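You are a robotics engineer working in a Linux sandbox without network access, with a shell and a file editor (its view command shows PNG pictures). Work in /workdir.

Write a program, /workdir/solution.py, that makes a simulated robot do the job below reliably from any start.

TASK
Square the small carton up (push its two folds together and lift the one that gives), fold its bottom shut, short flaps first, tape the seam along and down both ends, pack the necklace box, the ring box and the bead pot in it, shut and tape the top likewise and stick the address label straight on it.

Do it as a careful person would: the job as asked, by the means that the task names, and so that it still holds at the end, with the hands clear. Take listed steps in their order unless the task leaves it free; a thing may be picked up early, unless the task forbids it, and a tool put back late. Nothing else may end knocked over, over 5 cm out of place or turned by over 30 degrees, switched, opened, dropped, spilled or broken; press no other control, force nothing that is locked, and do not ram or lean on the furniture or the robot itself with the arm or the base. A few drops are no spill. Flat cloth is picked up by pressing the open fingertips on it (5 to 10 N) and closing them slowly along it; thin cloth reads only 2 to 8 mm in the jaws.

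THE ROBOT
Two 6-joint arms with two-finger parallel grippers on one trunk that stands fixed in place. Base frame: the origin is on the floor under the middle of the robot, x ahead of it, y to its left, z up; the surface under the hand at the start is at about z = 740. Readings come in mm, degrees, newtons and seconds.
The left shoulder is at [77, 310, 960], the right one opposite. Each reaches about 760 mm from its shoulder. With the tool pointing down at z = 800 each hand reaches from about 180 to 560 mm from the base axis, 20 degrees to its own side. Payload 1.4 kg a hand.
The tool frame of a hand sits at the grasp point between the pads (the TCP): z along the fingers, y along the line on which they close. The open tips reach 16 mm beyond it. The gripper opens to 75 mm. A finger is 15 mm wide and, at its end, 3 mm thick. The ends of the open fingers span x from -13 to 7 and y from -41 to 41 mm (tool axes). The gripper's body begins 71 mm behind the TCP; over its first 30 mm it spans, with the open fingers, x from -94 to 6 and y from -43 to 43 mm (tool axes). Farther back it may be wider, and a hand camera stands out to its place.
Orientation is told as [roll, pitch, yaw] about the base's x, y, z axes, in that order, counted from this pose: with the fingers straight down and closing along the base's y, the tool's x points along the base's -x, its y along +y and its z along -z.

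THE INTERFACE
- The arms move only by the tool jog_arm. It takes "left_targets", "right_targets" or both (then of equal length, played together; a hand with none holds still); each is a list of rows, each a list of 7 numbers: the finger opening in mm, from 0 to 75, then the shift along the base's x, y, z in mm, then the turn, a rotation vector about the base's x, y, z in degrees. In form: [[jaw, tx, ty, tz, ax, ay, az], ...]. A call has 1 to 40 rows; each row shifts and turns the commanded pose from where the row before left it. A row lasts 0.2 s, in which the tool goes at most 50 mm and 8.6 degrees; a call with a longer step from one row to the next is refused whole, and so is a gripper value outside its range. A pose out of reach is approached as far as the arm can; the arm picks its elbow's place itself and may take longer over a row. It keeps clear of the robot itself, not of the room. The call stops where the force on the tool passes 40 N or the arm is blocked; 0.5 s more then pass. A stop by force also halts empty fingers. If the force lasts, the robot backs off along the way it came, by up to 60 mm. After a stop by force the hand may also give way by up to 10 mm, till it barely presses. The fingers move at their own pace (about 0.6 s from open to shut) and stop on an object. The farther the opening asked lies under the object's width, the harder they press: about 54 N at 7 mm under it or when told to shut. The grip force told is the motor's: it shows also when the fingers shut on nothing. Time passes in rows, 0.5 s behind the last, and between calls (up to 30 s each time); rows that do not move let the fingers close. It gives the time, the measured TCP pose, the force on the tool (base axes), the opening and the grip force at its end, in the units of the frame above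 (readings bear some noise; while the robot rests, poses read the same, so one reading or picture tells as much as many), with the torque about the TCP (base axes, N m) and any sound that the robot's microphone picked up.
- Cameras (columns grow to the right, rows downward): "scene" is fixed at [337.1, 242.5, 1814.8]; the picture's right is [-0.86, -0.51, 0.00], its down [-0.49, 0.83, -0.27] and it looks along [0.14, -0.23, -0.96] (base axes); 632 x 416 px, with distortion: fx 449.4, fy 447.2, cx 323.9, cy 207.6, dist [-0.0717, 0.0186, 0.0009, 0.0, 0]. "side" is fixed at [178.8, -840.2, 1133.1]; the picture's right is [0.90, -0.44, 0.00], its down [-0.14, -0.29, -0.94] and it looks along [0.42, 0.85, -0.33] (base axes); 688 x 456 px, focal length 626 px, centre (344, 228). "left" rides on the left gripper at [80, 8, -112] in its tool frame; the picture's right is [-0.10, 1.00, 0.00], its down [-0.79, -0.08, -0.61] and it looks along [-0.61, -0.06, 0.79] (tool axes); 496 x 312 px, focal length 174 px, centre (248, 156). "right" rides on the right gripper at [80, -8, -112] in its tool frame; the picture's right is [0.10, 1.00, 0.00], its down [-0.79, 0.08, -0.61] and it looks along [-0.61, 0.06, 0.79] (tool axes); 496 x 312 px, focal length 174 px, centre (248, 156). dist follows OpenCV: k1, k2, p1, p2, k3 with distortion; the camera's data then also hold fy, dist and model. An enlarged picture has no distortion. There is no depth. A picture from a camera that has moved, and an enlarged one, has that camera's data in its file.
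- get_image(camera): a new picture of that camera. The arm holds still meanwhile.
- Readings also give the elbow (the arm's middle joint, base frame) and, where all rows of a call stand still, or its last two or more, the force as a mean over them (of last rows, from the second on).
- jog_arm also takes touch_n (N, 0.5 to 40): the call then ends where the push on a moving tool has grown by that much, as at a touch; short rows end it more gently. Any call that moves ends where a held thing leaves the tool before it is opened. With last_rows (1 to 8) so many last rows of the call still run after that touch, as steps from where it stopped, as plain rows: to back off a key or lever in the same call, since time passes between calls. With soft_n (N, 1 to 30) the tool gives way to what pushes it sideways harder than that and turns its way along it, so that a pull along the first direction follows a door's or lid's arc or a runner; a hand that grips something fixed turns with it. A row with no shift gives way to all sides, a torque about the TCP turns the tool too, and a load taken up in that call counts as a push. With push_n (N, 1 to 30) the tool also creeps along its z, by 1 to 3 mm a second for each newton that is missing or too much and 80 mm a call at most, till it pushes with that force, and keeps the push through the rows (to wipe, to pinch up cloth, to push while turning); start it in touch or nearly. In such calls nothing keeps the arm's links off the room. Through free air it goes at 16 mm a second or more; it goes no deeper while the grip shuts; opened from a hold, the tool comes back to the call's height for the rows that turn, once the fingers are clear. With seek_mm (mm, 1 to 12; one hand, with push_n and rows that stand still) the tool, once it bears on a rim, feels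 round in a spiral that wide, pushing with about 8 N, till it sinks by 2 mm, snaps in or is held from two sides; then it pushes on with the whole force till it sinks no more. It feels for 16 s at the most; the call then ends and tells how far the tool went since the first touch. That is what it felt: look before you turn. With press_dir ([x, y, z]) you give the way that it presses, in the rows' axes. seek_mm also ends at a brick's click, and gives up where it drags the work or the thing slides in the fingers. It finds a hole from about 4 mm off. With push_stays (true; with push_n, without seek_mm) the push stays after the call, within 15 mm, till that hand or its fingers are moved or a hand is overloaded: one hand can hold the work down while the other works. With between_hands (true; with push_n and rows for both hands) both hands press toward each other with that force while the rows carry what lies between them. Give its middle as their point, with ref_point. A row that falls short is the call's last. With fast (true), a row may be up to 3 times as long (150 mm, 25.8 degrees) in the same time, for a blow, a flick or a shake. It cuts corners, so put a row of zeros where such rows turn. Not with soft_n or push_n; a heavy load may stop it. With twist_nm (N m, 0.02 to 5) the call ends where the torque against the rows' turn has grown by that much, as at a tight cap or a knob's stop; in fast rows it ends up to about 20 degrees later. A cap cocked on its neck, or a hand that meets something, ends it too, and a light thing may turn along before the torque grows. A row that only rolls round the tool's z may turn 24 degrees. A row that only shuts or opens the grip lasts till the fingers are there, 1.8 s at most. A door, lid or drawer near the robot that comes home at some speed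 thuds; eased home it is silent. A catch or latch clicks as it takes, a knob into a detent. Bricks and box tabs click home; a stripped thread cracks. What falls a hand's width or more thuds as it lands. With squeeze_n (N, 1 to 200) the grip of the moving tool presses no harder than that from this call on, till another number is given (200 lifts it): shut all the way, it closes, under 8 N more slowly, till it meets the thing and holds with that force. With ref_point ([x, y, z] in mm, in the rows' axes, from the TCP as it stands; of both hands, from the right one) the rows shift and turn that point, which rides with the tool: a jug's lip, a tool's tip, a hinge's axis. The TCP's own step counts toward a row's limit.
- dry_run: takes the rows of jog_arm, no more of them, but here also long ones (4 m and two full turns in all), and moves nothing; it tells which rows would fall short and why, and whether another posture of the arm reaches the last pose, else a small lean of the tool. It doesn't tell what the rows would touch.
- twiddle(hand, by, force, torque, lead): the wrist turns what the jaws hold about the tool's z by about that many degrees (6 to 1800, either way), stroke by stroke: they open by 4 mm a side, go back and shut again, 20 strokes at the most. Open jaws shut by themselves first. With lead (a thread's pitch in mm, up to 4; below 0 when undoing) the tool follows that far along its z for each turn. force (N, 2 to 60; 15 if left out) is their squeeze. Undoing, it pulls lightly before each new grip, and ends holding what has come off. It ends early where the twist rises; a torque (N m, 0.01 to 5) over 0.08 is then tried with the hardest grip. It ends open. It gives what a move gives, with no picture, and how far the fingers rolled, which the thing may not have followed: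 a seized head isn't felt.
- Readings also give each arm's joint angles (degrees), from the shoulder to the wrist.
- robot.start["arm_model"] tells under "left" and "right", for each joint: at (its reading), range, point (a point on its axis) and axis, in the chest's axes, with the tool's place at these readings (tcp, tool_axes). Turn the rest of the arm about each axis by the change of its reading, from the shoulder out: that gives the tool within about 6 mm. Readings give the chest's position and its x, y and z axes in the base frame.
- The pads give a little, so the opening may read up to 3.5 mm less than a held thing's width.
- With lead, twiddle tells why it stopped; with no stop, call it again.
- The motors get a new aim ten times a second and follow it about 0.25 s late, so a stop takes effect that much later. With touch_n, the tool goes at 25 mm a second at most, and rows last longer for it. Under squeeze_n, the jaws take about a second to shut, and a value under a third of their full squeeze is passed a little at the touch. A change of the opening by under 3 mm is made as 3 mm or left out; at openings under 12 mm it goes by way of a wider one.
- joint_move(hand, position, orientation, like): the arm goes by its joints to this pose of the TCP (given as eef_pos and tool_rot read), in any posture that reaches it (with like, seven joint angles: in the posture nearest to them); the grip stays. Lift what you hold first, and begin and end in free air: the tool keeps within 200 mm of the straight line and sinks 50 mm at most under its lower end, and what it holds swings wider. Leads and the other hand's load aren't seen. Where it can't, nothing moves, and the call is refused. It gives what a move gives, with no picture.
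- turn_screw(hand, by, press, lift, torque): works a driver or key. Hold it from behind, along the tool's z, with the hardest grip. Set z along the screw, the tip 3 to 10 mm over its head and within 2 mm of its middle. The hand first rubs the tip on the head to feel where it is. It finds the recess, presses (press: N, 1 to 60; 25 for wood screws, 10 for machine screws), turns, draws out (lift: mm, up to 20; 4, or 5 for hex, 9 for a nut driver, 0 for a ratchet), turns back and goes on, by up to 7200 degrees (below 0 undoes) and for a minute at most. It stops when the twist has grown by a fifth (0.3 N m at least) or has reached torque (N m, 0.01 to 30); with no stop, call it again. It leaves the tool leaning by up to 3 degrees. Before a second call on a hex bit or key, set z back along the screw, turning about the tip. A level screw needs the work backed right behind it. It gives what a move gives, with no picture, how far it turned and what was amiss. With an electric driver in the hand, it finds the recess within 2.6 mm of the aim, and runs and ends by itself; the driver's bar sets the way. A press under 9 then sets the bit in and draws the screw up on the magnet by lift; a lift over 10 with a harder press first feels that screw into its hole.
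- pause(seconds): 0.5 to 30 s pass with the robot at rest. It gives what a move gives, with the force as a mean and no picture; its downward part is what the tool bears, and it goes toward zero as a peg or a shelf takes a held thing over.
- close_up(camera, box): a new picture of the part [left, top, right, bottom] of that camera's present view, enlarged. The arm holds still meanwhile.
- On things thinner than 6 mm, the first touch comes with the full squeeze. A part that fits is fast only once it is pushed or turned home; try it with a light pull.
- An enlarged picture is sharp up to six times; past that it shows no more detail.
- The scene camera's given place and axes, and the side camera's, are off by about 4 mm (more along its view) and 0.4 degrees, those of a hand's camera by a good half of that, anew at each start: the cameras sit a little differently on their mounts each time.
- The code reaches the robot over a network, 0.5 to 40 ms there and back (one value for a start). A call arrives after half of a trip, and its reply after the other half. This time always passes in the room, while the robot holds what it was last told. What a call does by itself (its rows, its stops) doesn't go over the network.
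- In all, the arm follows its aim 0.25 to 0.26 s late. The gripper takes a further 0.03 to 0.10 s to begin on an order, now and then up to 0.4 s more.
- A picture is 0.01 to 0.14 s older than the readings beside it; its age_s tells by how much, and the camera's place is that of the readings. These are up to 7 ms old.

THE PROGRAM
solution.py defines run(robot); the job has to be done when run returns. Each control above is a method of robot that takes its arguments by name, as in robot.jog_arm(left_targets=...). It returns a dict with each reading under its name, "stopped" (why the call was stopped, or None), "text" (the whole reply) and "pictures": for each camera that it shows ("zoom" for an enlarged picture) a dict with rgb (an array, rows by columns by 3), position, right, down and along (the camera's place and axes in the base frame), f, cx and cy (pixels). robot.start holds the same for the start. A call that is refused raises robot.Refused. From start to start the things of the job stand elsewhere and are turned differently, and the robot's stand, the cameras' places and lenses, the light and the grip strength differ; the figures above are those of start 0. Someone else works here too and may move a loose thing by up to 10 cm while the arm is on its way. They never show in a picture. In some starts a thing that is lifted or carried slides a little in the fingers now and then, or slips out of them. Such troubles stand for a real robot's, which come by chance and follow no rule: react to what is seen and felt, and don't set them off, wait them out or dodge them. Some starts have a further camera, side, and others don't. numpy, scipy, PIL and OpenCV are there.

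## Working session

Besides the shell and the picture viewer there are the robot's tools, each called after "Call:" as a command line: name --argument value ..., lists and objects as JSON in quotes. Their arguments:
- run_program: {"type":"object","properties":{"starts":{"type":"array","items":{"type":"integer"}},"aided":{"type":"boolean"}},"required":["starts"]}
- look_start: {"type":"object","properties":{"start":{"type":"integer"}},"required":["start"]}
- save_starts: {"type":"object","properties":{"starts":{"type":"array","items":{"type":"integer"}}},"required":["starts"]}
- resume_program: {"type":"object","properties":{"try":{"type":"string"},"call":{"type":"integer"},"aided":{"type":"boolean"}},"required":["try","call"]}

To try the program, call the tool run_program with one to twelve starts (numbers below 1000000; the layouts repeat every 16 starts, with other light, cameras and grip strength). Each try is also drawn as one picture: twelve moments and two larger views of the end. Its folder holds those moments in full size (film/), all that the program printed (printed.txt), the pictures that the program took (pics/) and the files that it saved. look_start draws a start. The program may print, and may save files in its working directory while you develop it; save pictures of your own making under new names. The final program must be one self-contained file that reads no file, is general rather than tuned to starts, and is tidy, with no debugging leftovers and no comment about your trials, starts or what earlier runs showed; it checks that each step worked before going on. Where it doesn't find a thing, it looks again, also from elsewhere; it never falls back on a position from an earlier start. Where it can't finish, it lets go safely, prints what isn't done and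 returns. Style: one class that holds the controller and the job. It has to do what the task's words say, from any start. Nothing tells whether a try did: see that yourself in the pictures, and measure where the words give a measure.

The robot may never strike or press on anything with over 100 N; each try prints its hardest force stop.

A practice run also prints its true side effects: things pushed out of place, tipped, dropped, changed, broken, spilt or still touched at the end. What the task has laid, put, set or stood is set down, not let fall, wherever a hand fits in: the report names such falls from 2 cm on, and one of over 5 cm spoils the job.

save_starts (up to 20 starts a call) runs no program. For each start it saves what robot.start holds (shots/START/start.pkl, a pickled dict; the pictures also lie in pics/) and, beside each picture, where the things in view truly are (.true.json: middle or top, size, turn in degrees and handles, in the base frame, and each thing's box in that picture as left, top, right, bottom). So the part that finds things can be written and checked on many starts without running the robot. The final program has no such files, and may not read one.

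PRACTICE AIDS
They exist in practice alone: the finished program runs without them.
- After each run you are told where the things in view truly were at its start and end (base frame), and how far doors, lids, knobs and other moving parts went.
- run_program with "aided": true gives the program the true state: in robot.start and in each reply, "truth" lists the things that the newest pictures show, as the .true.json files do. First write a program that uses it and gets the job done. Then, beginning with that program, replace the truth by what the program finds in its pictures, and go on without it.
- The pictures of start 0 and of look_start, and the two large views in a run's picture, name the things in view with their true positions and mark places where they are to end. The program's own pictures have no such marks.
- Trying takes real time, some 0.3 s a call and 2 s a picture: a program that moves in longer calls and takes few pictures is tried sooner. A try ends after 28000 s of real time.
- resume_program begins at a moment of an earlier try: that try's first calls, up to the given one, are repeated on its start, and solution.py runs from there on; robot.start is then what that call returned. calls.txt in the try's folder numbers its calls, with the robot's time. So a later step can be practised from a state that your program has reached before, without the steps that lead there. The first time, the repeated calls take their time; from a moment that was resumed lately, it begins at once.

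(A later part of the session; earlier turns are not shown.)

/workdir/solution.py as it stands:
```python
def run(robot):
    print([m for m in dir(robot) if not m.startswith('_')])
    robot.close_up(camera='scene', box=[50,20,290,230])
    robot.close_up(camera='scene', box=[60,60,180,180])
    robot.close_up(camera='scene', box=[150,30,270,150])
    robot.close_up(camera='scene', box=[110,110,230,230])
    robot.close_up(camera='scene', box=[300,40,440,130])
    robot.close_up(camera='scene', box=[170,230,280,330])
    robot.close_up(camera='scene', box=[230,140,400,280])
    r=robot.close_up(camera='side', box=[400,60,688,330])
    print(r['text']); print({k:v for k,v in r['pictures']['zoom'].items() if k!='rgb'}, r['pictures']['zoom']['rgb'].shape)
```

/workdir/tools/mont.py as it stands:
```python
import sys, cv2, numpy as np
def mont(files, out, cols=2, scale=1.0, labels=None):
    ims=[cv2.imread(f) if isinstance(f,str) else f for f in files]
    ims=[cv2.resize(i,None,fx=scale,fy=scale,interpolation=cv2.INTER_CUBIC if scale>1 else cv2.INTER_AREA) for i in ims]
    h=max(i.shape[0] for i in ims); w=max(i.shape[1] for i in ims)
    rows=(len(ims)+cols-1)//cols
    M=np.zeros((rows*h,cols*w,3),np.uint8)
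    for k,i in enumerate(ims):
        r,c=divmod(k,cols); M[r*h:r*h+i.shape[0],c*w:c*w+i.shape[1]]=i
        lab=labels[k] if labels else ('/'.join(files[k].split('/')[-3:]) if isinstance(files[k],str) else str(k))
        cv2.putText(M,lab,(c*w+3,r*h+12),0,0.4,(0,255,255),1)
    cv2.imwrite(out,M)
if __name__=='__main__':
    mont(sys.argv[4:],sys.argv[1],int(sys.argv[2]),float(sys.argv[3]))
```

View /workdir/view/a.png

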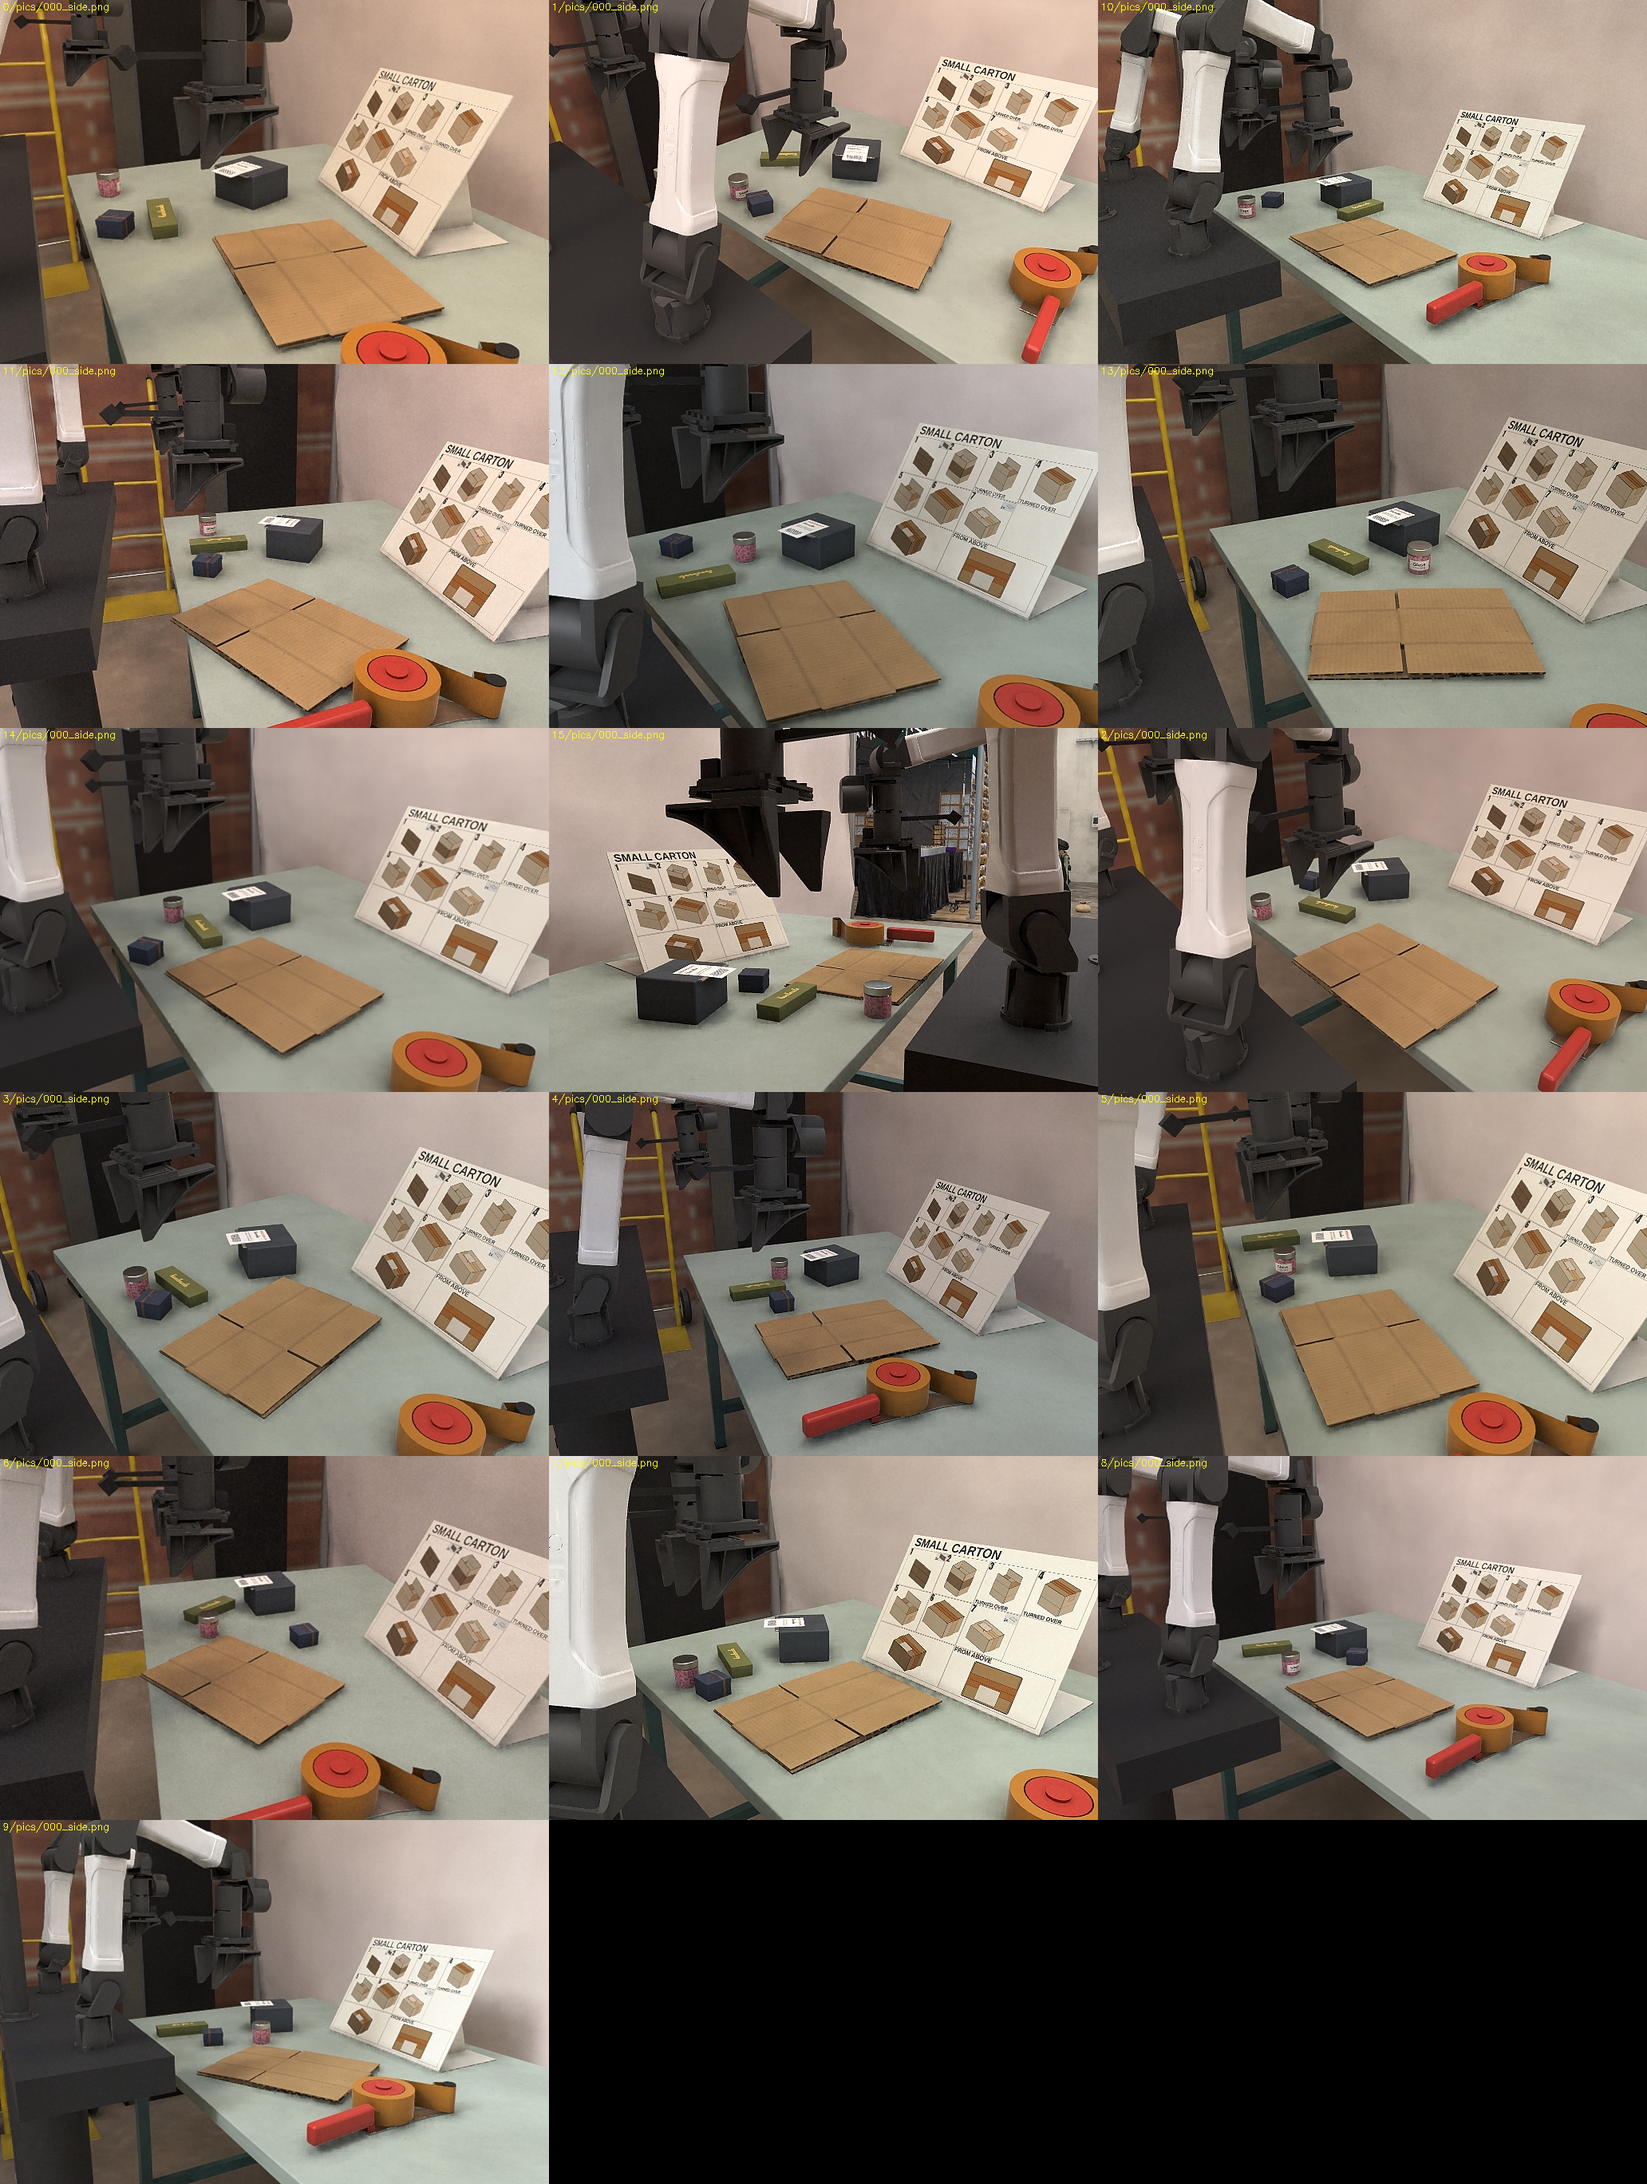

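Call:
run_program --starts '[3]'

```text
start 3: the program ran to its end; ended at 0 s after 8 calls; force stops 0; side effects: none; picture: runs/002_start3/film.png
truly, at the start (base frame, mm): small carton middle [449.0, -176.0, 742.0], turned 13.0 degrees; necklace box middle [453.0, 86.0, 753.0], turned -86.0 degrees; small carton inside top [459.0, -220.0, 813.0], turned 13.0 degrees; ring box middle [375.0, 43.0, 758.0], turned -52.0 degrees; bead pot middle [376.0, 126.0, 767.0], turned 144.0 degrees; address label middle [629.0, 96.0, 815.0], turned -112.0 degrees; small carton left wall middle [420.0, -183.0, 748.0], turned to 2.0 degrees (shut 90.0, open 0.0); small carton left top flap middle [401.0, -103.0, 748.0], turned to 0.0 degrees (shut 90.0, open 0.0); small carton front top flap middle [429.0, -92.0, 742.0], turned to 0.0 degrees (shut 90.0, open 0.0); small carton left bottom flap middle [438.0, -263.0, 748.0], turned to 0.0 degrees (shut 90.0, open 0.0); small carton front bottom flap middle [468.0, -260.0, 742.0], turned to 0.0 degrees (shut 90.0, open 0.0); small carton back wall middle [585.0, -145.0, 751.0], turned to 178.0 degrees (shut 90.0, open 0.0); small carton back top flap middle [566.0, -61.0, 751.0], turned to 0.0 degrees (shut 90.0, open 0.0); small carton back bottom flap middle [605.0, -229.0, 751.0], turned to 0.0 degrees (shut 90.0, open 0.0); small carton right top flap middle [596.0, -58.0, 744.0], turned to -0.0 degrees (shut 90.0, open 0.0)
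truly, at the end (base frame, mm): small carton middle [449.0, -176.0, 742.0], turned 13.0 degrees; necklace box middle [453.0, 86.0, 753.0], turned -86.0 degrees; small carton inside top [459.0, -220.0, 813.0], turned 13.0 degrees; ring box middle [375.0, 43.0, 758.0], turned -52.0 degrees; bead pot middle [376.0, 126.0, 767.0], turned 144.0 degrees; address label middle [629.0, 96.0, 815.0], turned -112.0 degrees; small carton left wall middle [420.0, -183.0, 748.0], turned to 2.0 degrees (shut 90.0, open 0.0); small carton left top flap middle [401.0, -103.0, 748.0], turned to 0.0 degrees (shut 90.0, open 0.0); small carton front top flap middle [429.0, -92.0, 742.0], turned to 0.0 degrees (shut 90.0, open 0.0); small carton left bottom flap middle [438.0, -263.0, 748.0], turned to 0.0 degrees (shut 90.0, open 0.0); small carton front bottom flap middle [468.0, -260.0, 742.0], turned to 0.0 degrees (shut 90.0, open 0.0); small carton back wall middle [585.0, -145.0, 751.0], turned to 178.0 degrees (shut 90.0, open 0.0); small carton back top flap middle [566.0, -61.0, 751.0], turned to 0.0 degrees (shut 90.0, open 0.0); small carton back bottom flap middle [605.0, -229.0, 751.0], turned to 0.0 degrees (shut 90.0, open 0.0); small carton right top flap middle [596.0, -58.0, 744.0], turned to -0.0 degrees (shut 90.0, open 0.0)
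truly, parts that move: small carton left wall turns from 90 (shut) to 0 (open) degrees: 2 at the start, 2 to 2 on the way, 2 at the end; small carton left top flap turns from 90 (shut) to 0 (open) degrees: 0 at the start, 0 to 0 on the way, 0 at the end; small carton front top flap turns from 90 (shut) to 0 (open) degrees: 0 at the start, 0 to 0 on the way, 0 at the end; small carton left bottom flap turns from 90 (shut) to 0 (open) degrees: 0 at the start, 0 to 0 on the way, 0 at the end; small carton front bottom flap turns from 90 (shut) to 0 (open) degrees: 0 at the start, 0 to 0 on the way, 0 at the end; small carton back wall turns from 90 (shut) to 0 (open) degrees: 178 at the start, 178 to 178 on the way, 178 at the end; small carton back top flap turns from 90 (shut) to 0 (open) degrees: 0 at the start, 0 to 0 on the way, 0 at the end; small carton back bottom flap turns from 90 (shut) to 0 (open) degrees: 0 at the start, 0 to 0 on the way, 0 at the end
['Refused', 'start']
1.69 times; it has an f, cx and cy of its own
{'position': array([  74.5, -762.8, 1271. ]), 'right': array([ 0.8047, -0.5937,  0.    ]), 'down': array([-0.2804, -0.3801, -0.8814]), 'along': array([ 0.5233,  0.7093, -0.4723]), 'f': 1058.0, 'cx': 107.0, 'cy': 283.7, 'age_s': 0.035} (456, 688, 3)
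```

```bash
cd /workdir; ls -R runs/002_start3 | head -50; cat runs/002_start3/calls.txt; python3 tools/mont.py view/a.png 3 1 runs/002_start3/pics/00[1-8]*.png
```

```text
runs/002_start3:
calls.txt
film
film.png
pics
printed.txt
solution.py

runs/002_start3/film:
00_0s.png
01_0s.png
02_0s.png
03_0s.png
04_0s.png
05_0s.png
06_0s.png
07_0s.png
08_0s.png
09_0s.png
10_0s.png
11_0s.png

runs/002_start3/pics:
000_left.json
000_left.png
000_right.json
000_right.png
000_scene.json
000_scene.png
000_side.json
000_side.png
001_zoom.json
001_zoom.png
002_zoom.json
002_zoom.png
003_zoom.json
003_zoom.png
004_zoom.json
004_zoom.png
005_zoom.json
005_zoom.png
006_zoom.json
006_zoom.png
007_zoom.json
007_zoom.png
008_zoom.json
008_zoom.png
1 0.1 s close_up
2 0.1 s close_up
3 0.1 s close_up
4 0.1 s close_up
5 0.1 s close_up
6 0.1 s close_up
7 0.1 s close_up
8 0.1 s close_up
```

View /workdir/view/a.png

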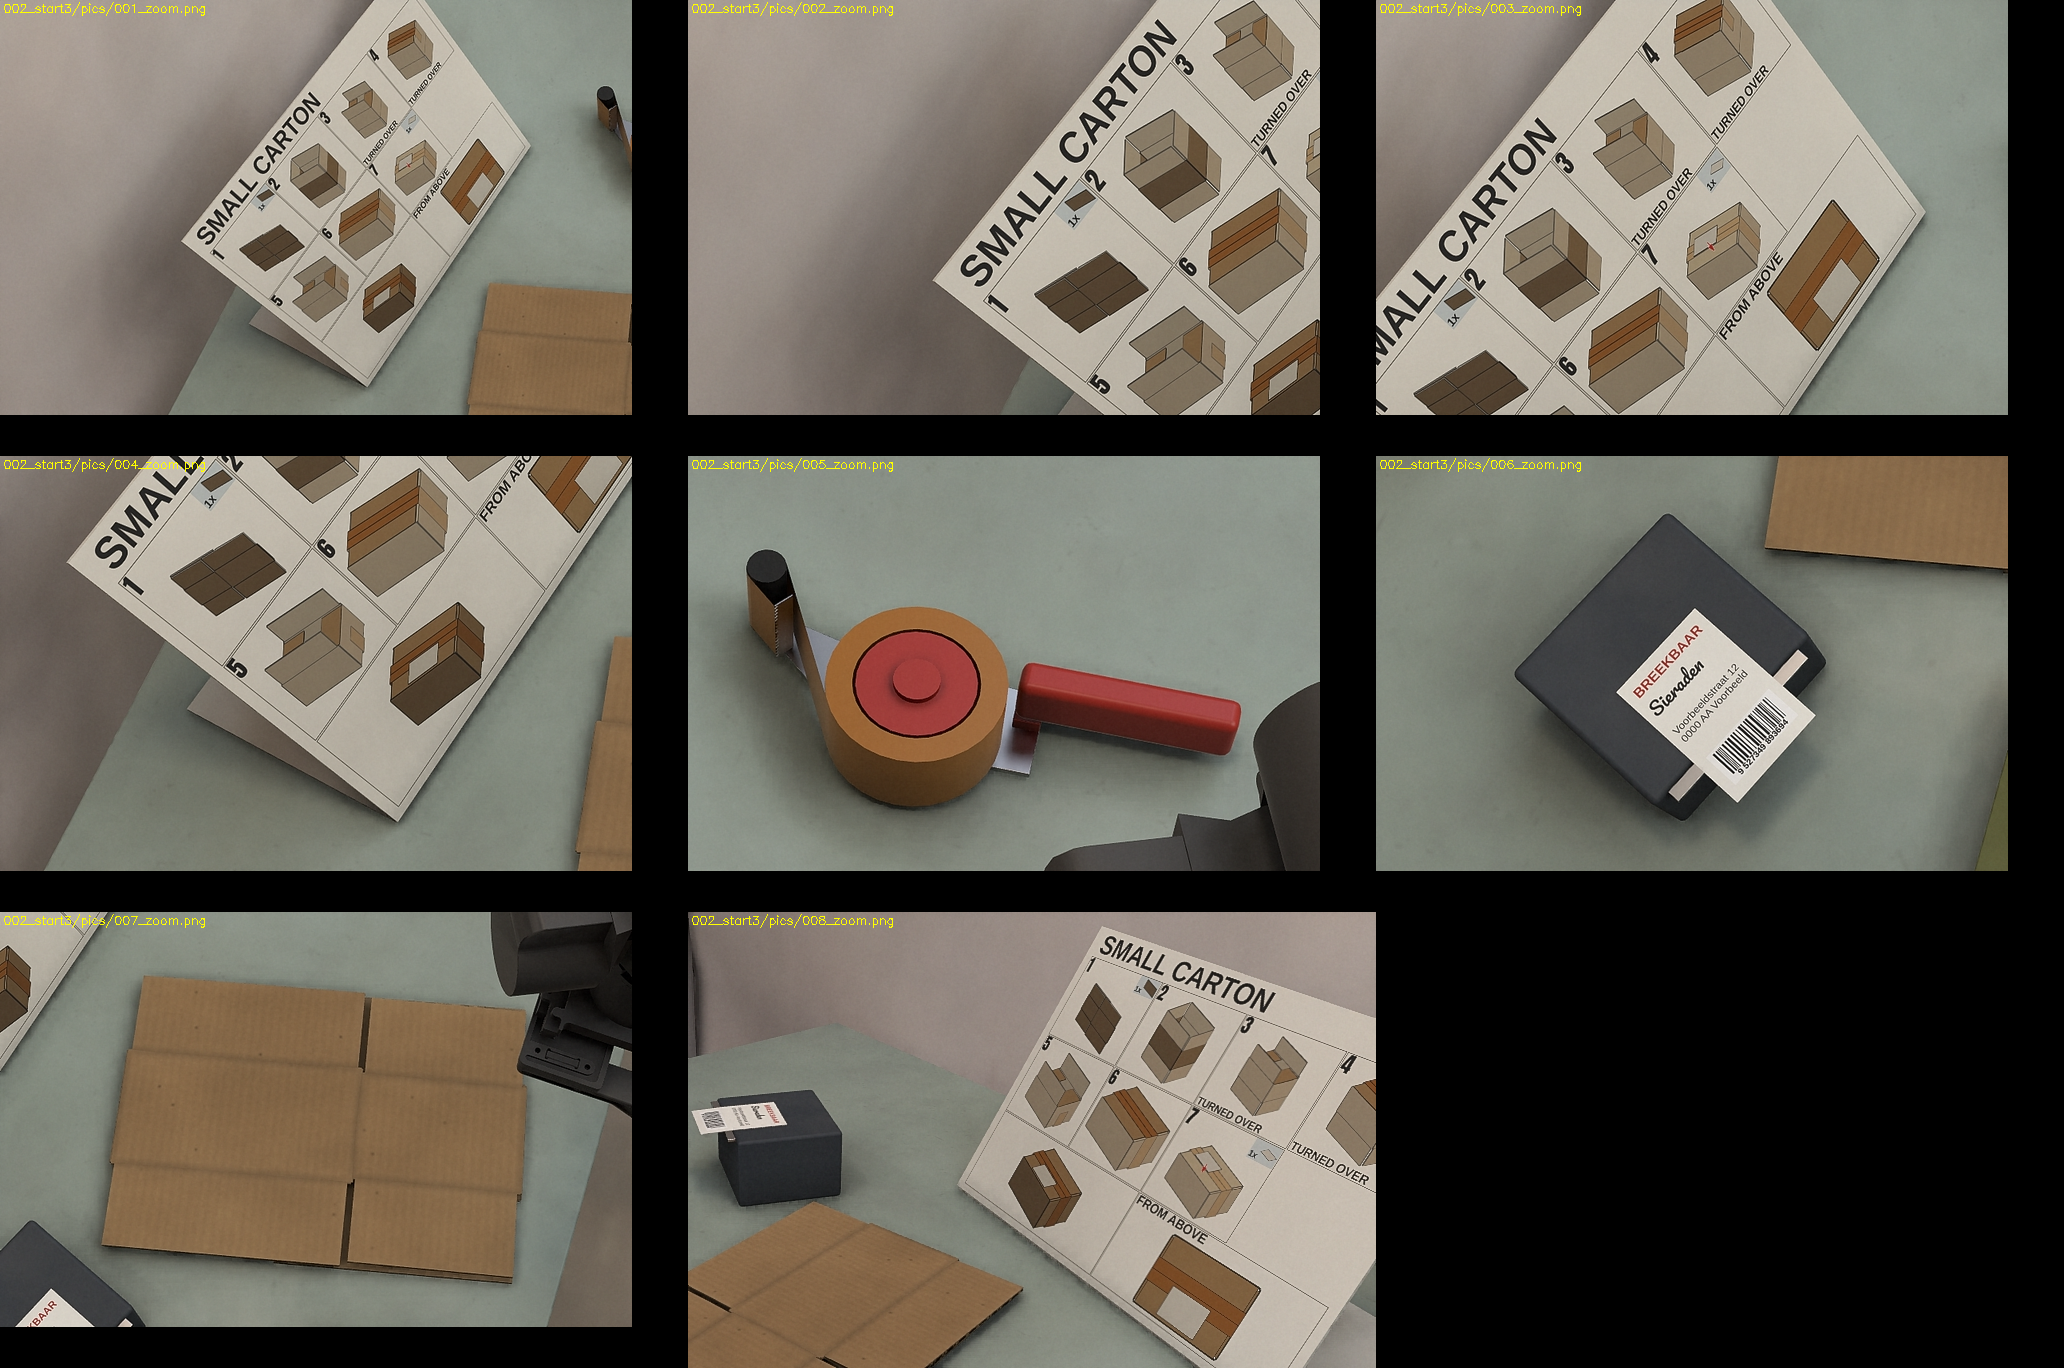

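```bash
cd /workdir; cat > tools/cam.py <<'EOF'
import numpy as np, cv2, json
def load(path):
    c=json.load(open(path.replace('.png','.json'))); c['rgb']=cv2.imread(path)[:,:,::-1].copy(); return c
def project(c,P):
    P=np.asarray(P,float); d=P-np.array(c['position'])
    z=d@np.array(c['along']); x=d@np.array(c['right'])/z; y=d@np.array(c['down'])/z
    if c.get('dist') is not None:
        k1,k2,p1,p2,k3=c['dist']; r2=x*x+y*y; k=1+k1*r2+k2*r2*r2+k3*r2**3
        x,y=x*k+2*p1*x*y+p2*(r2+2*x*x), y*k+p1*(r2+2*y*y)+2*p2*x*y
    return np.stack([c['cx']+c['f']*x, c['cy']+c.get('fy',c['f'])*y],-1)
def ray(c,uv):
    u,v=uv; x=(u-c['cx'])/c['f']; y=(v-c['cy'])/c.get('fy',c['f'])
    if c.get('dist') is not None:
        K=np.array([[c['f'],0,c['cx']],[0,c['fy'],c['cy']],[0,0,1]])
        x,y=cv2.undistortPoints(np.array([[[u,v]]],float),K,np.array(c['dist'],float))[0,0]
    d=np.array(c['along'])+x*np.array(c['right'])+y*np.array(c['down']); return d/np.linalg.norm(d)
def onz(c,uv,z):
    d=ray(c,uv); p=np.array(c['position']); return p+d*(z-p[2])/d[2]
def top(c,z,x0,x1,y0,y1,res=2.0,grid=100):
    xs=np.arange(x1,x0,-res); ys=np.arange(y1,y0,-res)
    X,Y=np.meshgrid(xs,ys,indexing='ij'); uv=project(c,np.stack([X,Y,np.full_like(X,z)],-1)).astype(np.float32)-0.5
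    im=cv2.remap(c['rgb'][:,:,::-1],uv[...,0],uv[...,1],cv2.INTER_LINEAR)
    if grid:
        o=im.copy()
        for x in range(int(np.ceil(x0/grid))*grid,int(x1),grid):
            r=int(round((x1-x)/res)); cv2.line(o,(0,r),(o.shape[1],r),(255,255,255),1); cv2.putText(im,str(x),(2,r-2),0,0.35,(0,255,255),1)
        for y in range(int(np.ceil(y0/grid))*grid,int(y1),grid):
            r=int(round((y1-y)/res)); cv2.line(o,(r,0),(r,o.shape[0]),(255,255,255),1); cv2.putText(im,str(y),(r+2,im.shape[0]-4),0,0.35,(0,255,255),1)
        im=cv2.addWeighted(im,0.75,o,0.25,0)
    return im
EOF
python3 - <<'EOF'
import sys; sys.path.insert(0,'tools')
from cam import *; from mont import mont
mont([top(load(f'shots/{s}/pics/000_scene.png'),740,150,1000,-800,500,3) for s in range(16)],'view/a.png',4)
EOF
```

```text
(no output)
```

View /workdir/view/a.png

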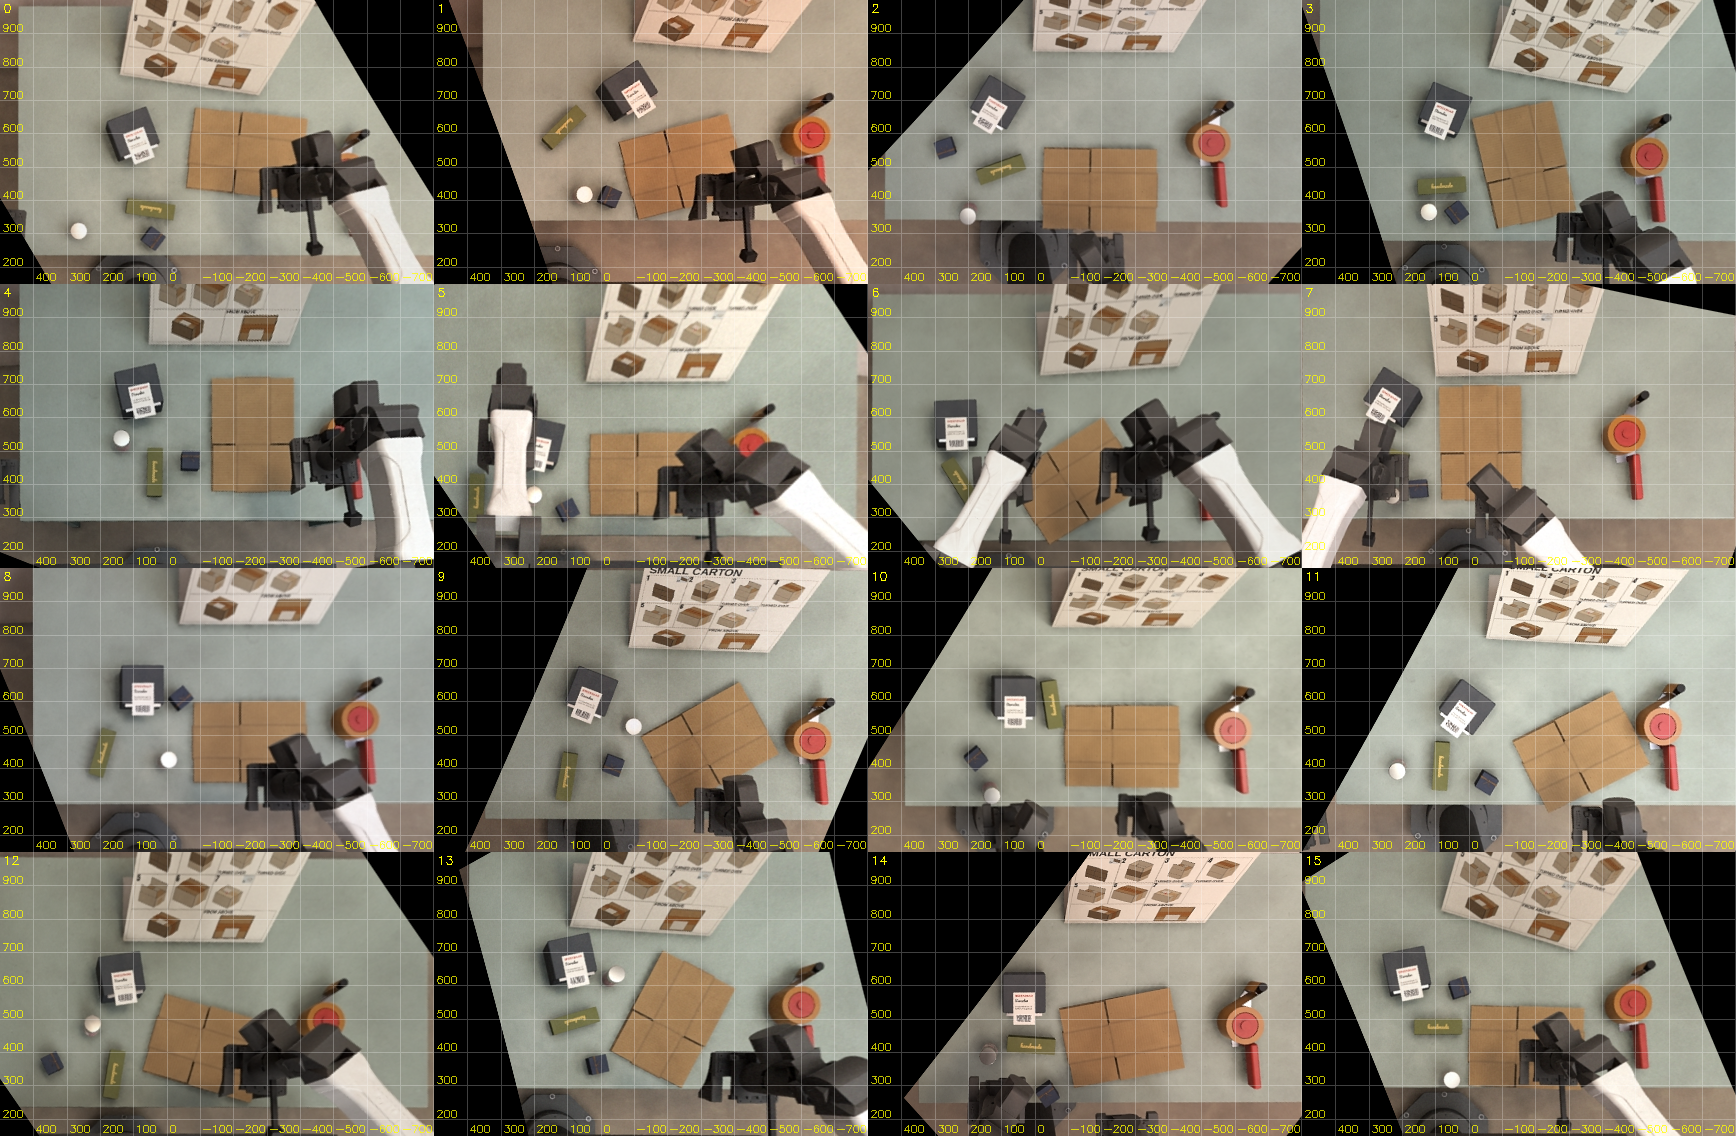

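```bash
cd /workdir; python3 - <<'EOF'
import pickle, numpy as np
from scipy.spatial.transform import Rotation as Rot
np.set_printoptions(precision=2,suppress=True)
for s in (0,3):
  d=pickle.load(open(f'shots/{s}/start.pkl','rb'))
  for h in ('left','right'):
    m=d['arm_model'][h]
    # put the arm to q = 0,0,0,90,0,90,0
    q=np.array([0,0,0,90,0,90,0.]); P=np.array(m['point']); A=np.array(m['axis']); tcp=np.array(m['tcp']); T=np.array(m['tool_axes']).T
    for j in range(7):
        if j==2: continue
        R=Rot.from_rotvec(A[j]/np.linalg.norm(A[j])*np.radians(q[j]-m['at'][j])).as_matrix()
        p=P[j].copy()
        P[j+1:]=(P[j+1:]-p)@R.T+p; A[j+1:]=A[j+1:]@R.T; tcp=R@(tcp-p)+p; T=R@T
    print(h); print(np.c_[P,A]); print(tcp); print(T)
EOF
```

```text
left
[[ 60.   300.   -40.9    0.     0.    -1.  ]
 [ 80.01 299.99   0.    -0.     1.     0.  ]
 [ 80.01 299.99   0.     0.     0.     0.  ]
 [ 80.   300.   263.99  -0.     1.     0.  ]
 [324.95 300.02 324.04  -0.     1.    -0.  ]
 [398.97 300.01 363.61  -0.    -0.     1.  ]
 [434.26 300.01 324.1   -1.     0.    -0.  ]]
[565.3  299.96 280.14]
[[ 0. -0.  1.]
 [-0.  1. -0.]
 [-1. -0.  0.]]
right
[[  60.   -300.    -40.9     0.      0.      1.  ]
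 [  80.01 -299.96   -0.      0.      1.      0.  ]
 [  80.01 -299.96   -0.      0.      0.      0.  ]
 [  79.98 -299.92  264.02    0.      1.      0.  ]
 [ 325.01 -299.93  323.96    0.      1.      0.  ]
 [ 398.98 -300.    363.43    0.     -0.     -1.  ]
 [ 434.31 -299.97  323.96    1.     -0.      0.  ]]
[ 565.31 -300.03  280.04]
[[ 0.  0.  1.]
 [-0.  1. -0.]
 [-1. -0.  0.]]
left
[[ 60.   300.   -40.9    0.     0.    -1.  ]
 [ 80.   299.96   0.     0.     1.     0.  ]
 [ 80.   299.96   0.     0.     0.     0.  ]
 [ 80.03 299.94 264.03   0.     1.     0.  ]
 [324.96 299.95 324.     0.     1.     0.  ]
 [399.02 299.96 363.51   0.    -0.     1.  ]
 [434.26 300.01 324.08  -1.     0.     0.  ]]
[565.32 299.97 280.01]
[[-0.  0.  1.]
 [-0.  1. -0.]
 [-1. -0. -0.]]
right
[[  60.   -300.    -40.9     0.      0.      1.  ]
 [  80.   -299.96    0.      0.      1.      0.  ]
 [  80.   -299.96    0.      0.      0.      0.  ]
 [  80.01 -299.98  264.02    0.      1.      0.  ]
 [ 324.95 -300.    323.97    0.      1.      0.  ]
 [ 398.93 -300.04  363.5     0.     -0.     -1.  ]
 [ 434.25 -300.04  324.04    1.     -0.      0.  ]]
[ 565.16 -300.04  280.06]
[[ 0.  0.  1.]
 [-0.  1. -0.]
 [-1. -0.  0.]]
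```

```bash
cd /workdir; mkdir -p dev; cat > dev/base.py <<'EOF'
import numpy as np, cv2, json, time
from scipy.spatial.transform import Rotation as Rot
np.set_printoptions(precision=1,suppress=True,linewidth=170)
A=lambda *a: np.array(a if len(a)>1 else a[0],float)
DOWN=np.diag([-1.,1,-1])
def rv(v): return Rot.from_rotvec(np.radians(np.asarray(v,float))).as_matrix()
def rx(a): return rv([a,0,0])
def ry(a): return rv([0,a,0])
def rz(a): return rv([0,0,a])
def logr(R): return np.degrees(Rot.from_matrix(R).as_rotvec())
def rpy(r): return Rot.from_euler('xyz',r,degrees=True).as_matrix()@DOWN
def to_rpy(R): return Rot.from_matrix(R@DOWN).as_euler('xyz',degrees=True)
def unit(v): v=np.asarray(v,float); return v/np.linalg.norm(v)
def frame(z,x):
    z=unit(z); x=np.asarray(x,float); x=unit(x-z*(x@z)); return np.c_[x,np.cross(z,x),z]
SIDE={'left':1,'right':-1}
LIM=A([[-148,173],[-88,118],[2,175],[-88,88],[2,178],[-118,118]])
L1,L2,L3=264.,np.hypot(245,60),74.; BEND=np.degrees(np.arctan2(60,245))
def ik(h,p,R):
    """joint angles (6) and the slack in degrees (negative: out of reach)"""
    s=SIDE[h]; w=p-R@A(44,0,166.3)-A(60,300*s,960)
    a=np.arctan2(w[1],w[0]); Rl=rz(-np.degrees(a))@R; r=np.hypot(w[0],w[1])-20; z=Rl[:,2]
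    pitch=np.arctan2(-z[2],z[0]); yaw=np.degrees(np.arcsin(np.clip(z[1],-1,1)))
    M=(ry(np.degrees(pitch))@rz(yaw)).T@Rl
    roll=np.degrees(np.arctan2(M[2,1],M[1,1]))
    u,v=r-L3*np.cos(pitch),w[2]+L3*np.sin(pitch); d=np.hypot(u,v)
    c=(d*d-L1*L1-L2*L2)/(2*L1*L2)
    e=np.degrees(np.arccos(np.clip(c,-1,1)))
    q2=np.degrees(np.arctan2(u,v)-np.arctan2(L2*np.sin(np.radians(e)),L1+L2*np.cos(np.radians(e))))
    q3=e+BEND; q4=np.degrees(pitch)-(q2+q3-90)
    q=A(-s*np.degrees(a),q2,q3,q4,90+s*yaw,-s*roll)
    slack=min((q-LIM[:,0]).min(),(LIM[:,1]-q).min(),(L1+L2-d)/2)
    return q,slack
def fk_points(h,q):
    s=SIDE[h]; B=A(60,300*s,960); R1=rz(-s*q[0]); sh=B+R1@A(20,0,0)
    el=sh+R1@ry(q[1])@A(0,0,L1); R3=R1@ry(q[1]+q[2]-90); j4=el+R3@A(245,0,60); R4=R3@ry(q[3]); w=j4+R4@A(L3,0,0)
    R=R4@rz(s*(q[4]-90))@rx(-s*q[5])@A([[0,0,1],[0,1,0],[-1,0,0]])
    return sh,el,j4,w,w+R@A(44,0,166.3),R
def project(c,P):
    P=np.asarray(P,float); d=P-np.array(c['position'])
    z=d@np.array(c['along']); x=d@np.array(c['right'])/z; y=d@np.array(c['down'])/z
    if c.get('dist') is not None:
        k1,k2,p1,p2,k3=c['dist']; r2=x*x+y*y; k=1+k1*r2+k2*r2*r2+k3*r2**3
        x,y=x*k+2*p1*x*y+p2*(r2+2*x*x), y*k+p1*(r2+2*y*y)+2*p2*x*y
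    return np.stack([c['cx']+c['f']*x, c['cy']+c.get('fy',c['f'])*y],-1)
class C:
    def __init__(s,robot):
        s.r=robot; s.last=dict(robot.start); s.cams=dict(robot.start.get('pictures') or {}); s.truth={}; s.n=0
        s.take(robot.start)
        s.cmd={h:s.pose(h) for h in SIDE}; s.jaw={h:s.last[h+'_width'] for h in SIDE}
    def take(s,r):
        s.last.update(r)
        for t in r.get('truth') or []: s.truth[t['name']]=t
        return r
    def pose(s,h): return A(s.last[h+'_eef_pos']),rpy(s.last[h+'_tool_rot'])
    def force(s,h): return A(s.last[h+'_ft_force'])
    def show(s,tag='',hands=SIDE):
        for h in hands:
            p,R=s.pose(h); cp,cR=s.cmd[h]
            print(f"#{s.n} {tag} {h[0]} t={s.last['time_s']} p={p} dp={p-cp} dr={logr(R@cR.T)} F={s.force(h)} M={s.last[h+'_moment']} w={s.last[h+'_width']} g={s.last[h+'_grip_force']} {s.last['stopped'] or ''}")
    def jog(s,**kw):
        s.n+=1; return s.take(s.r.jog_arm(**kw))
    def path(s,paths,v=40,w=7,hold=0,**kw):
        """paths: hand -> list of (p,R,jaw) of equal length"""
        rows={h:[] for h in paths}; n=len(next(iter(paths.values())))
        for k in range(n):
            tg={}; m=1
            for h in paths:
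                p,R,j=paths[h][k]; p0,R0=s.cmd[h]
                p=p0 if p is None else A(p); R=R0 if R is None else R; j=s.jaw[h] if j is None else j
                dp=p-p0; dr=logr(R@R0.T); tg[h]=(dp,dr,j); s.cmd[h]=(p,R); s.jaw[h]=j
                m=max(m,int(np.ceil(max(np.linalg.norm(dp)/v,np.linalg.norm(dr)/w)-1e-6)))
            for h,(dp,dr,j) in tg.items(): rows[h]+=[[float(j),*map(float,dp/m),*map(float,dr/m)]]*m
        for h in rows: rows[h]+=[[float(s.jaw[h]),0,0,0,0,0,0]]*hold
        N=len(next(iter(rows.values())))
        for i in range(0,N,40):
            r=s.jog(**{h+'_targets':rows[h][i:i+40] for h in rows},**kw)
            if r['stopped']:
                print('STOP',r['stopped'])
                for h in rows: s.cmd[h]=s.pose(h)
                break
        return r
    def go(s,h,p=None,R=None,jaw=None,**kw): return s.path({h:[(p,R,jaw)]},**kw)
    def by(s,h,d,**kw): return s.go(h,s.cmd[h][0]+A(d),**kw)
    def pic(s,cam):
        s.n+=1; r=s.take(s.r.get_image(camera=cam)); s.cams[cam]=r['pictures'][cam]; return s.cams[cam]
    def zoom(s,cam,P,size):
        if cam not in s.cams: s.pic(cam)
        c=s.cams[cam]; u,v=project(c,P); k=c['f']*size/2/((A(P)-c['position'])@c['along']); H,W=c['rgb'].shape[:2]
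        s.n+=1
        return s.take(s.r.close_up(camera=cam,box=[int(max(0,u-k*W/H)),int(max(0,v-k)),int(min(W,u+k*W/H)),int(min(H,v+k))]))['pictures']['zoom']
EOF
cat > mk.sh <<'EOF'
#!/bin/bash
cd /workdir; cat dev/base.py "$@" > solution.py; python3 -m py_compile solution.py
EOF
chmod +x mk.sh
python3 - <<'EOF'
exec(open('/workdir/dev/base.py').read())
import pickle
for s in (0,3,6):
  d=pickle.load(open(f'/workdir/shots/{s}/start.pkl','rb'))
  for h in SIDE:
    q,sl=ik(h,A(d[h+'_eef_pos']),rpy(d[h+'_tool_rot'])); print(q,d[h+'_joint angles'],sl, fk_points(h,q)[4]-d[h+'_eef_pos'], fk_points(h,q)[1]-d[h+'_elbow'], logr(fk_points(h,q)[5]@rpy(d[h+'_tool_rot']).T))
EOF
cat > dev/e1.py <<'EOF'
def run(robot):
    c=C(robot); c.show('start')
    g=A(499,-513,769)
    r=c.go('right',[400,-400,960],rpy([0,0,0])); print(r['text']); c.show('a',['right'])
    for k in range(3): c.go('right'); c.show('still',['right'])
    c.by('right',[0,0,-2]); c.show('-2',['right'])
    c.by('right',[0,0,-2]); c.show('-2',['right'])
    c.by('right',[0,0,10]); c.show('+10',['right'])
    c.go('right',[300,-200,1000]); c.show('b',['right'])
    c.zoom('scene',g,230); c.zoom('scene',g+A(130,-30,0),90); c.zoom('side',g+A(130,-30,0),90); c.zoom('side',g,220)
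    c.go('right',[560,-540,900],rpy([0,-25,0])); c.show('c',['right']); c.pic('right'); c.zoom('right',g+A(130,-30,0),100)
    c.go('right',[620,-420,860],rpy([0,-25,-60])); c.show('d',['right']); c.pic('right'); c.zoom('right',g+A(130,-30,0),100)
    c.go('right',[300,-300,1000],rpy([0,0,0])); c.show('b',['right'])
    for y in (0,-100,-200):
        c.zoom('scene',A(870,y-30,830),170)
EOF
./mk.sh dev/e1.py
```

```text
[-29.    4.7  99.6  75.5  91.2 -29. ] [-29.0, 4.7, 0.0, 99.6, 75.5, 91.1, -29.0] 12.480157881512127 [-0. -0.  0.] [0.5 0.3 0.1] [-0.  0.  0.]
[14.1 20.2 86.5 73.1 89.6 14.1] [14.1, 20.1, 0.0, 86.5, 73.2, 89.6, 14.1] 14.850072185513383 [ 0. -0.  0.] [ 0.8 -0.  -0.1] [-0.  0.  0.]
[-25.2   5.3  95.8  78.7  90.9 -25.2] [-25.3, 5.3, 0.0, 95.8, 78.7, 90.9, -25.1] 9.289049516525097 [ 0. -0.  0.] [ 0.4 -0.1 -0.2] [-0. -0.  0.]
[24.3  5.3 88.3 86.7 89.7 24.4] [24.4, 5.3, 0.0, 88.2, 86.7, 89.7, 24.4] 1.3459624436963082 [-0. -0.  0.] [ 0.2  0.3 -0.3] [-0.  0.  0.]
[29.7 13.6 88.2 78.1 89.6 29.7] [29.7, 13.6, 0.0, 88.3, 78.0, 89.6, 29.7] 9.929122060477951 [ 0. -0.  0.] [ 0.5  0.4 -0.4] [ 0. -0.  0.]
[31.1 16.  80.6 83.1 89.8 30.9] [31.1, 16.1, 0.0, 80.6, 83.2, 89.8, 30.8] 4.905201678623072 [ 0. -0.  0.] [-0.4 -0.2 -0.4] [-0.  0.  0.]
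```

Call:
run_program --starts '[4]' --aided true

```text
start 4: the program crashed; ended at 0 s after 1 calls; force stops 0; side effects: none; picture: runs/003_start4/film.png
truly, at the start (base frame, mm): small carton middle [475.0, -249.0, 742.0], turned 0.0 degrees; necklace box middle [431.0, 43.0, 753.0], turned 179.0 degrees; small carton inside top [475.0, -293.0, 813.0], turned 0.0 degrees; ring box middle [463.0, -61.0, 758.0], turned 178.0 degrees; bead pot middle [521.0, 140.0, 767.0], turned 166.0 degrees; address label middle [617.0, 81.0, 815.0], turned -78.0 degrees; small carton left bottom flap middle [444.0, -331.0, 748.0], turned to 0.0 degrees (shut 90.0, open 0.0); small carton left wall middle [445.0, -249.0, 748.0], turned to 2.0 degrees (shut 90.0, open 0.0); small carton front bottom flap middle [475.0, -335.0, 742.0], turned to 0.0 degrees (shut 90.0, open 0.0); small carton left top flap middle [445.0, -166.0, 748.0], turned to 0.0 degrees (shut 90.0, open 0.0); small carton front top flap middle [475.0, -162.0, 742.0], turned to 0.0 degrees (shut 90.0, open 0.0); red tape gun middle [499.0, -513.0, 769.0], turned 5.0 degrees; small carton back bottom flap middle [614.0, -335.0, 751.0], turned to 0.0 degrees (shut 90.0, open 0.0); small carton back wall middle [615.0, -249.0, 751.0], turned to 178.0 degrees (shut 90.0, open 0.0); small carton back top flap middle [615.0, -163.0, 751.0], turned to 0.0 degrees (shut 90.0, open 0.0); small carton right bottom flap middle [645.0, -331.0, 744.0], turned to -0.0 degrees (shut 90.0, open 0.0)
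truly, at the end (base frame, mm): small carton middle [475.0, -249.0, 742.0], turned 0.0 degrees; necklace box middle [431.0, 43.0, 753.0], turned 179.0 degrees; small carton inside top [475.0, -293.0, 813.0], turned 0.0 degrees; ring box middle [463.0, -61.0, 758.0], turned 178.0 degrees; bead pot middle [521.0, 140.0, 767.0], turned 166.0 degrees; address label middle [617.0, 81.0, 815.0], turned -78.0 degrees; small carton left bottom flap middle [444.0, -331.0, 748.0], turned to 0.0 degrees (shut 90.0, open 0.0); small carton left wall middle [445.0, -249.0, 748.0], turned to 2.0 degrees (shut 90.0, open 0.0); small carton front bottom flap middle [475.0, -335.0, 742.0], turned to 0.0 degrees (shut 90.0, open 0.0); small carton left top flap middle [445.0, -166.0, 748.0], turned to 0.0 degrees (shut 90.0, open 0.0); small carton front top flap middle [475.0, -162.0, 742.0], turned to 0.0 degrees (shut 90.0, open 0.0); red tape gun middle [499.0, -513.0, 769.0], turned 5.0 degrees; small carton back bottom flap middle [614.0, -335.0, 751.0], turned to 0.0 degrees (shut 90.0, open 0.0); small carton back wall middle [615.0, -249.0, 751.0], turned to 178.0 degrees (shut 90.0, open 0.0); small carton back top flap middle [615.0, -163.0, 751.0], turned to 0.0 degrees (shut 90.0, open 0.0); small carton right bottom flap middle [645.0, -331.0, 744.0], turned to -0.0 degrees (shut 90.0, open 0.0)
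truly, parts that move: small carton left bottom flap turns from 90 (shut) to 0 (open) degrees: 0 at the start, 0 to 0 on the way, 0 at the end; small carton left wall turns from 90 (shut) to 0 (open) degrees: 2 at the start, 2 to 2 on the way, 2 at the end; small carton front bottom flap turns from 90 (shut) to 0 (open) degrees: 0 at the start, 0 to 0 on the way, 0 at the end; small carton left top flap turns from 90 (shut) to 0 (open) degrees: 0 at the start, 0 to 0 on the way, 0 at the end; small carton front top flap turns from 90 (shut) to 0 (open) degrees: 0 at the start, 0 to 0 on the way, 0 at the end; small carton back bottom flap turns from 90 (shut) to 0 (open) degrees: 0 at the start, 0 to 0 on the way, 0 at the end; small carton back wall turns from 90 (shut) to 0 (open) degrees: 178 at the start, 178 to 178 on the way, 178 at the end; small carton back top flap turns from 90 (shut) to 0 (open) degrees: 0 at the start, 0 to 0 on the way, 0 at the end
#0 start l t=0.0 p=[298.4 406.7 981.2] dp=[0. 0. 0.] dr=[0. 0. 0.] F=[-0.4  0.4 -0.7] M=[0.02, 0.03, -0.01] w=75.1 g=0.0 
#0 start r t=0.0 p=[ 334.7 -293.2 1000.4] dp=[0. 0. 0.] dr=[0. 0. 0.] F=[0.1 0.2 0.1] M=[-0.03, 0.04, 0.0] w=75.1 g=0.0 
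Traceback (most recent call last):
  File "solution.py", line 95, in run
    r=c.go('right',[400,-400,960],rpy([0,0,0])); print(r['text']); c.show('a',['right'])
  File "solution.py", line 83, in go
    def go(s,h,p=None,R=None,jaw=None,**kw): return s.path({h:[(p,R,jaw)]},**kw)
                                                    ~~~~~~^^^^^^^^^^^^^^^^^^^^^^
  File "solution.py", line 77, in path
    r=s.jog(**{h+'_targets':rows[h][i:i+40] for h in rows},**kw)
  File "solution.py", line 62, in jog
    s.n+=1; return s.take(s.r.jog_arm(**kw))
                          ~~~~~~~~~~~^^^^^^
Refused: 75.1 is not a number from 0 to 75
```

```bash
cd /workdir; sed -i "s/s.jaw={h:s.last\[h+'_width'\] for h in SIDE}/s.jaw={h:float(np.clip(s.last[h+'_width'],0,75)) if s.last[h+'_grip_force']<3 else 0. for h in SIDE}/" dev/base.py; ./mk.sh dev/e1.py
```

```text
(no output)
```

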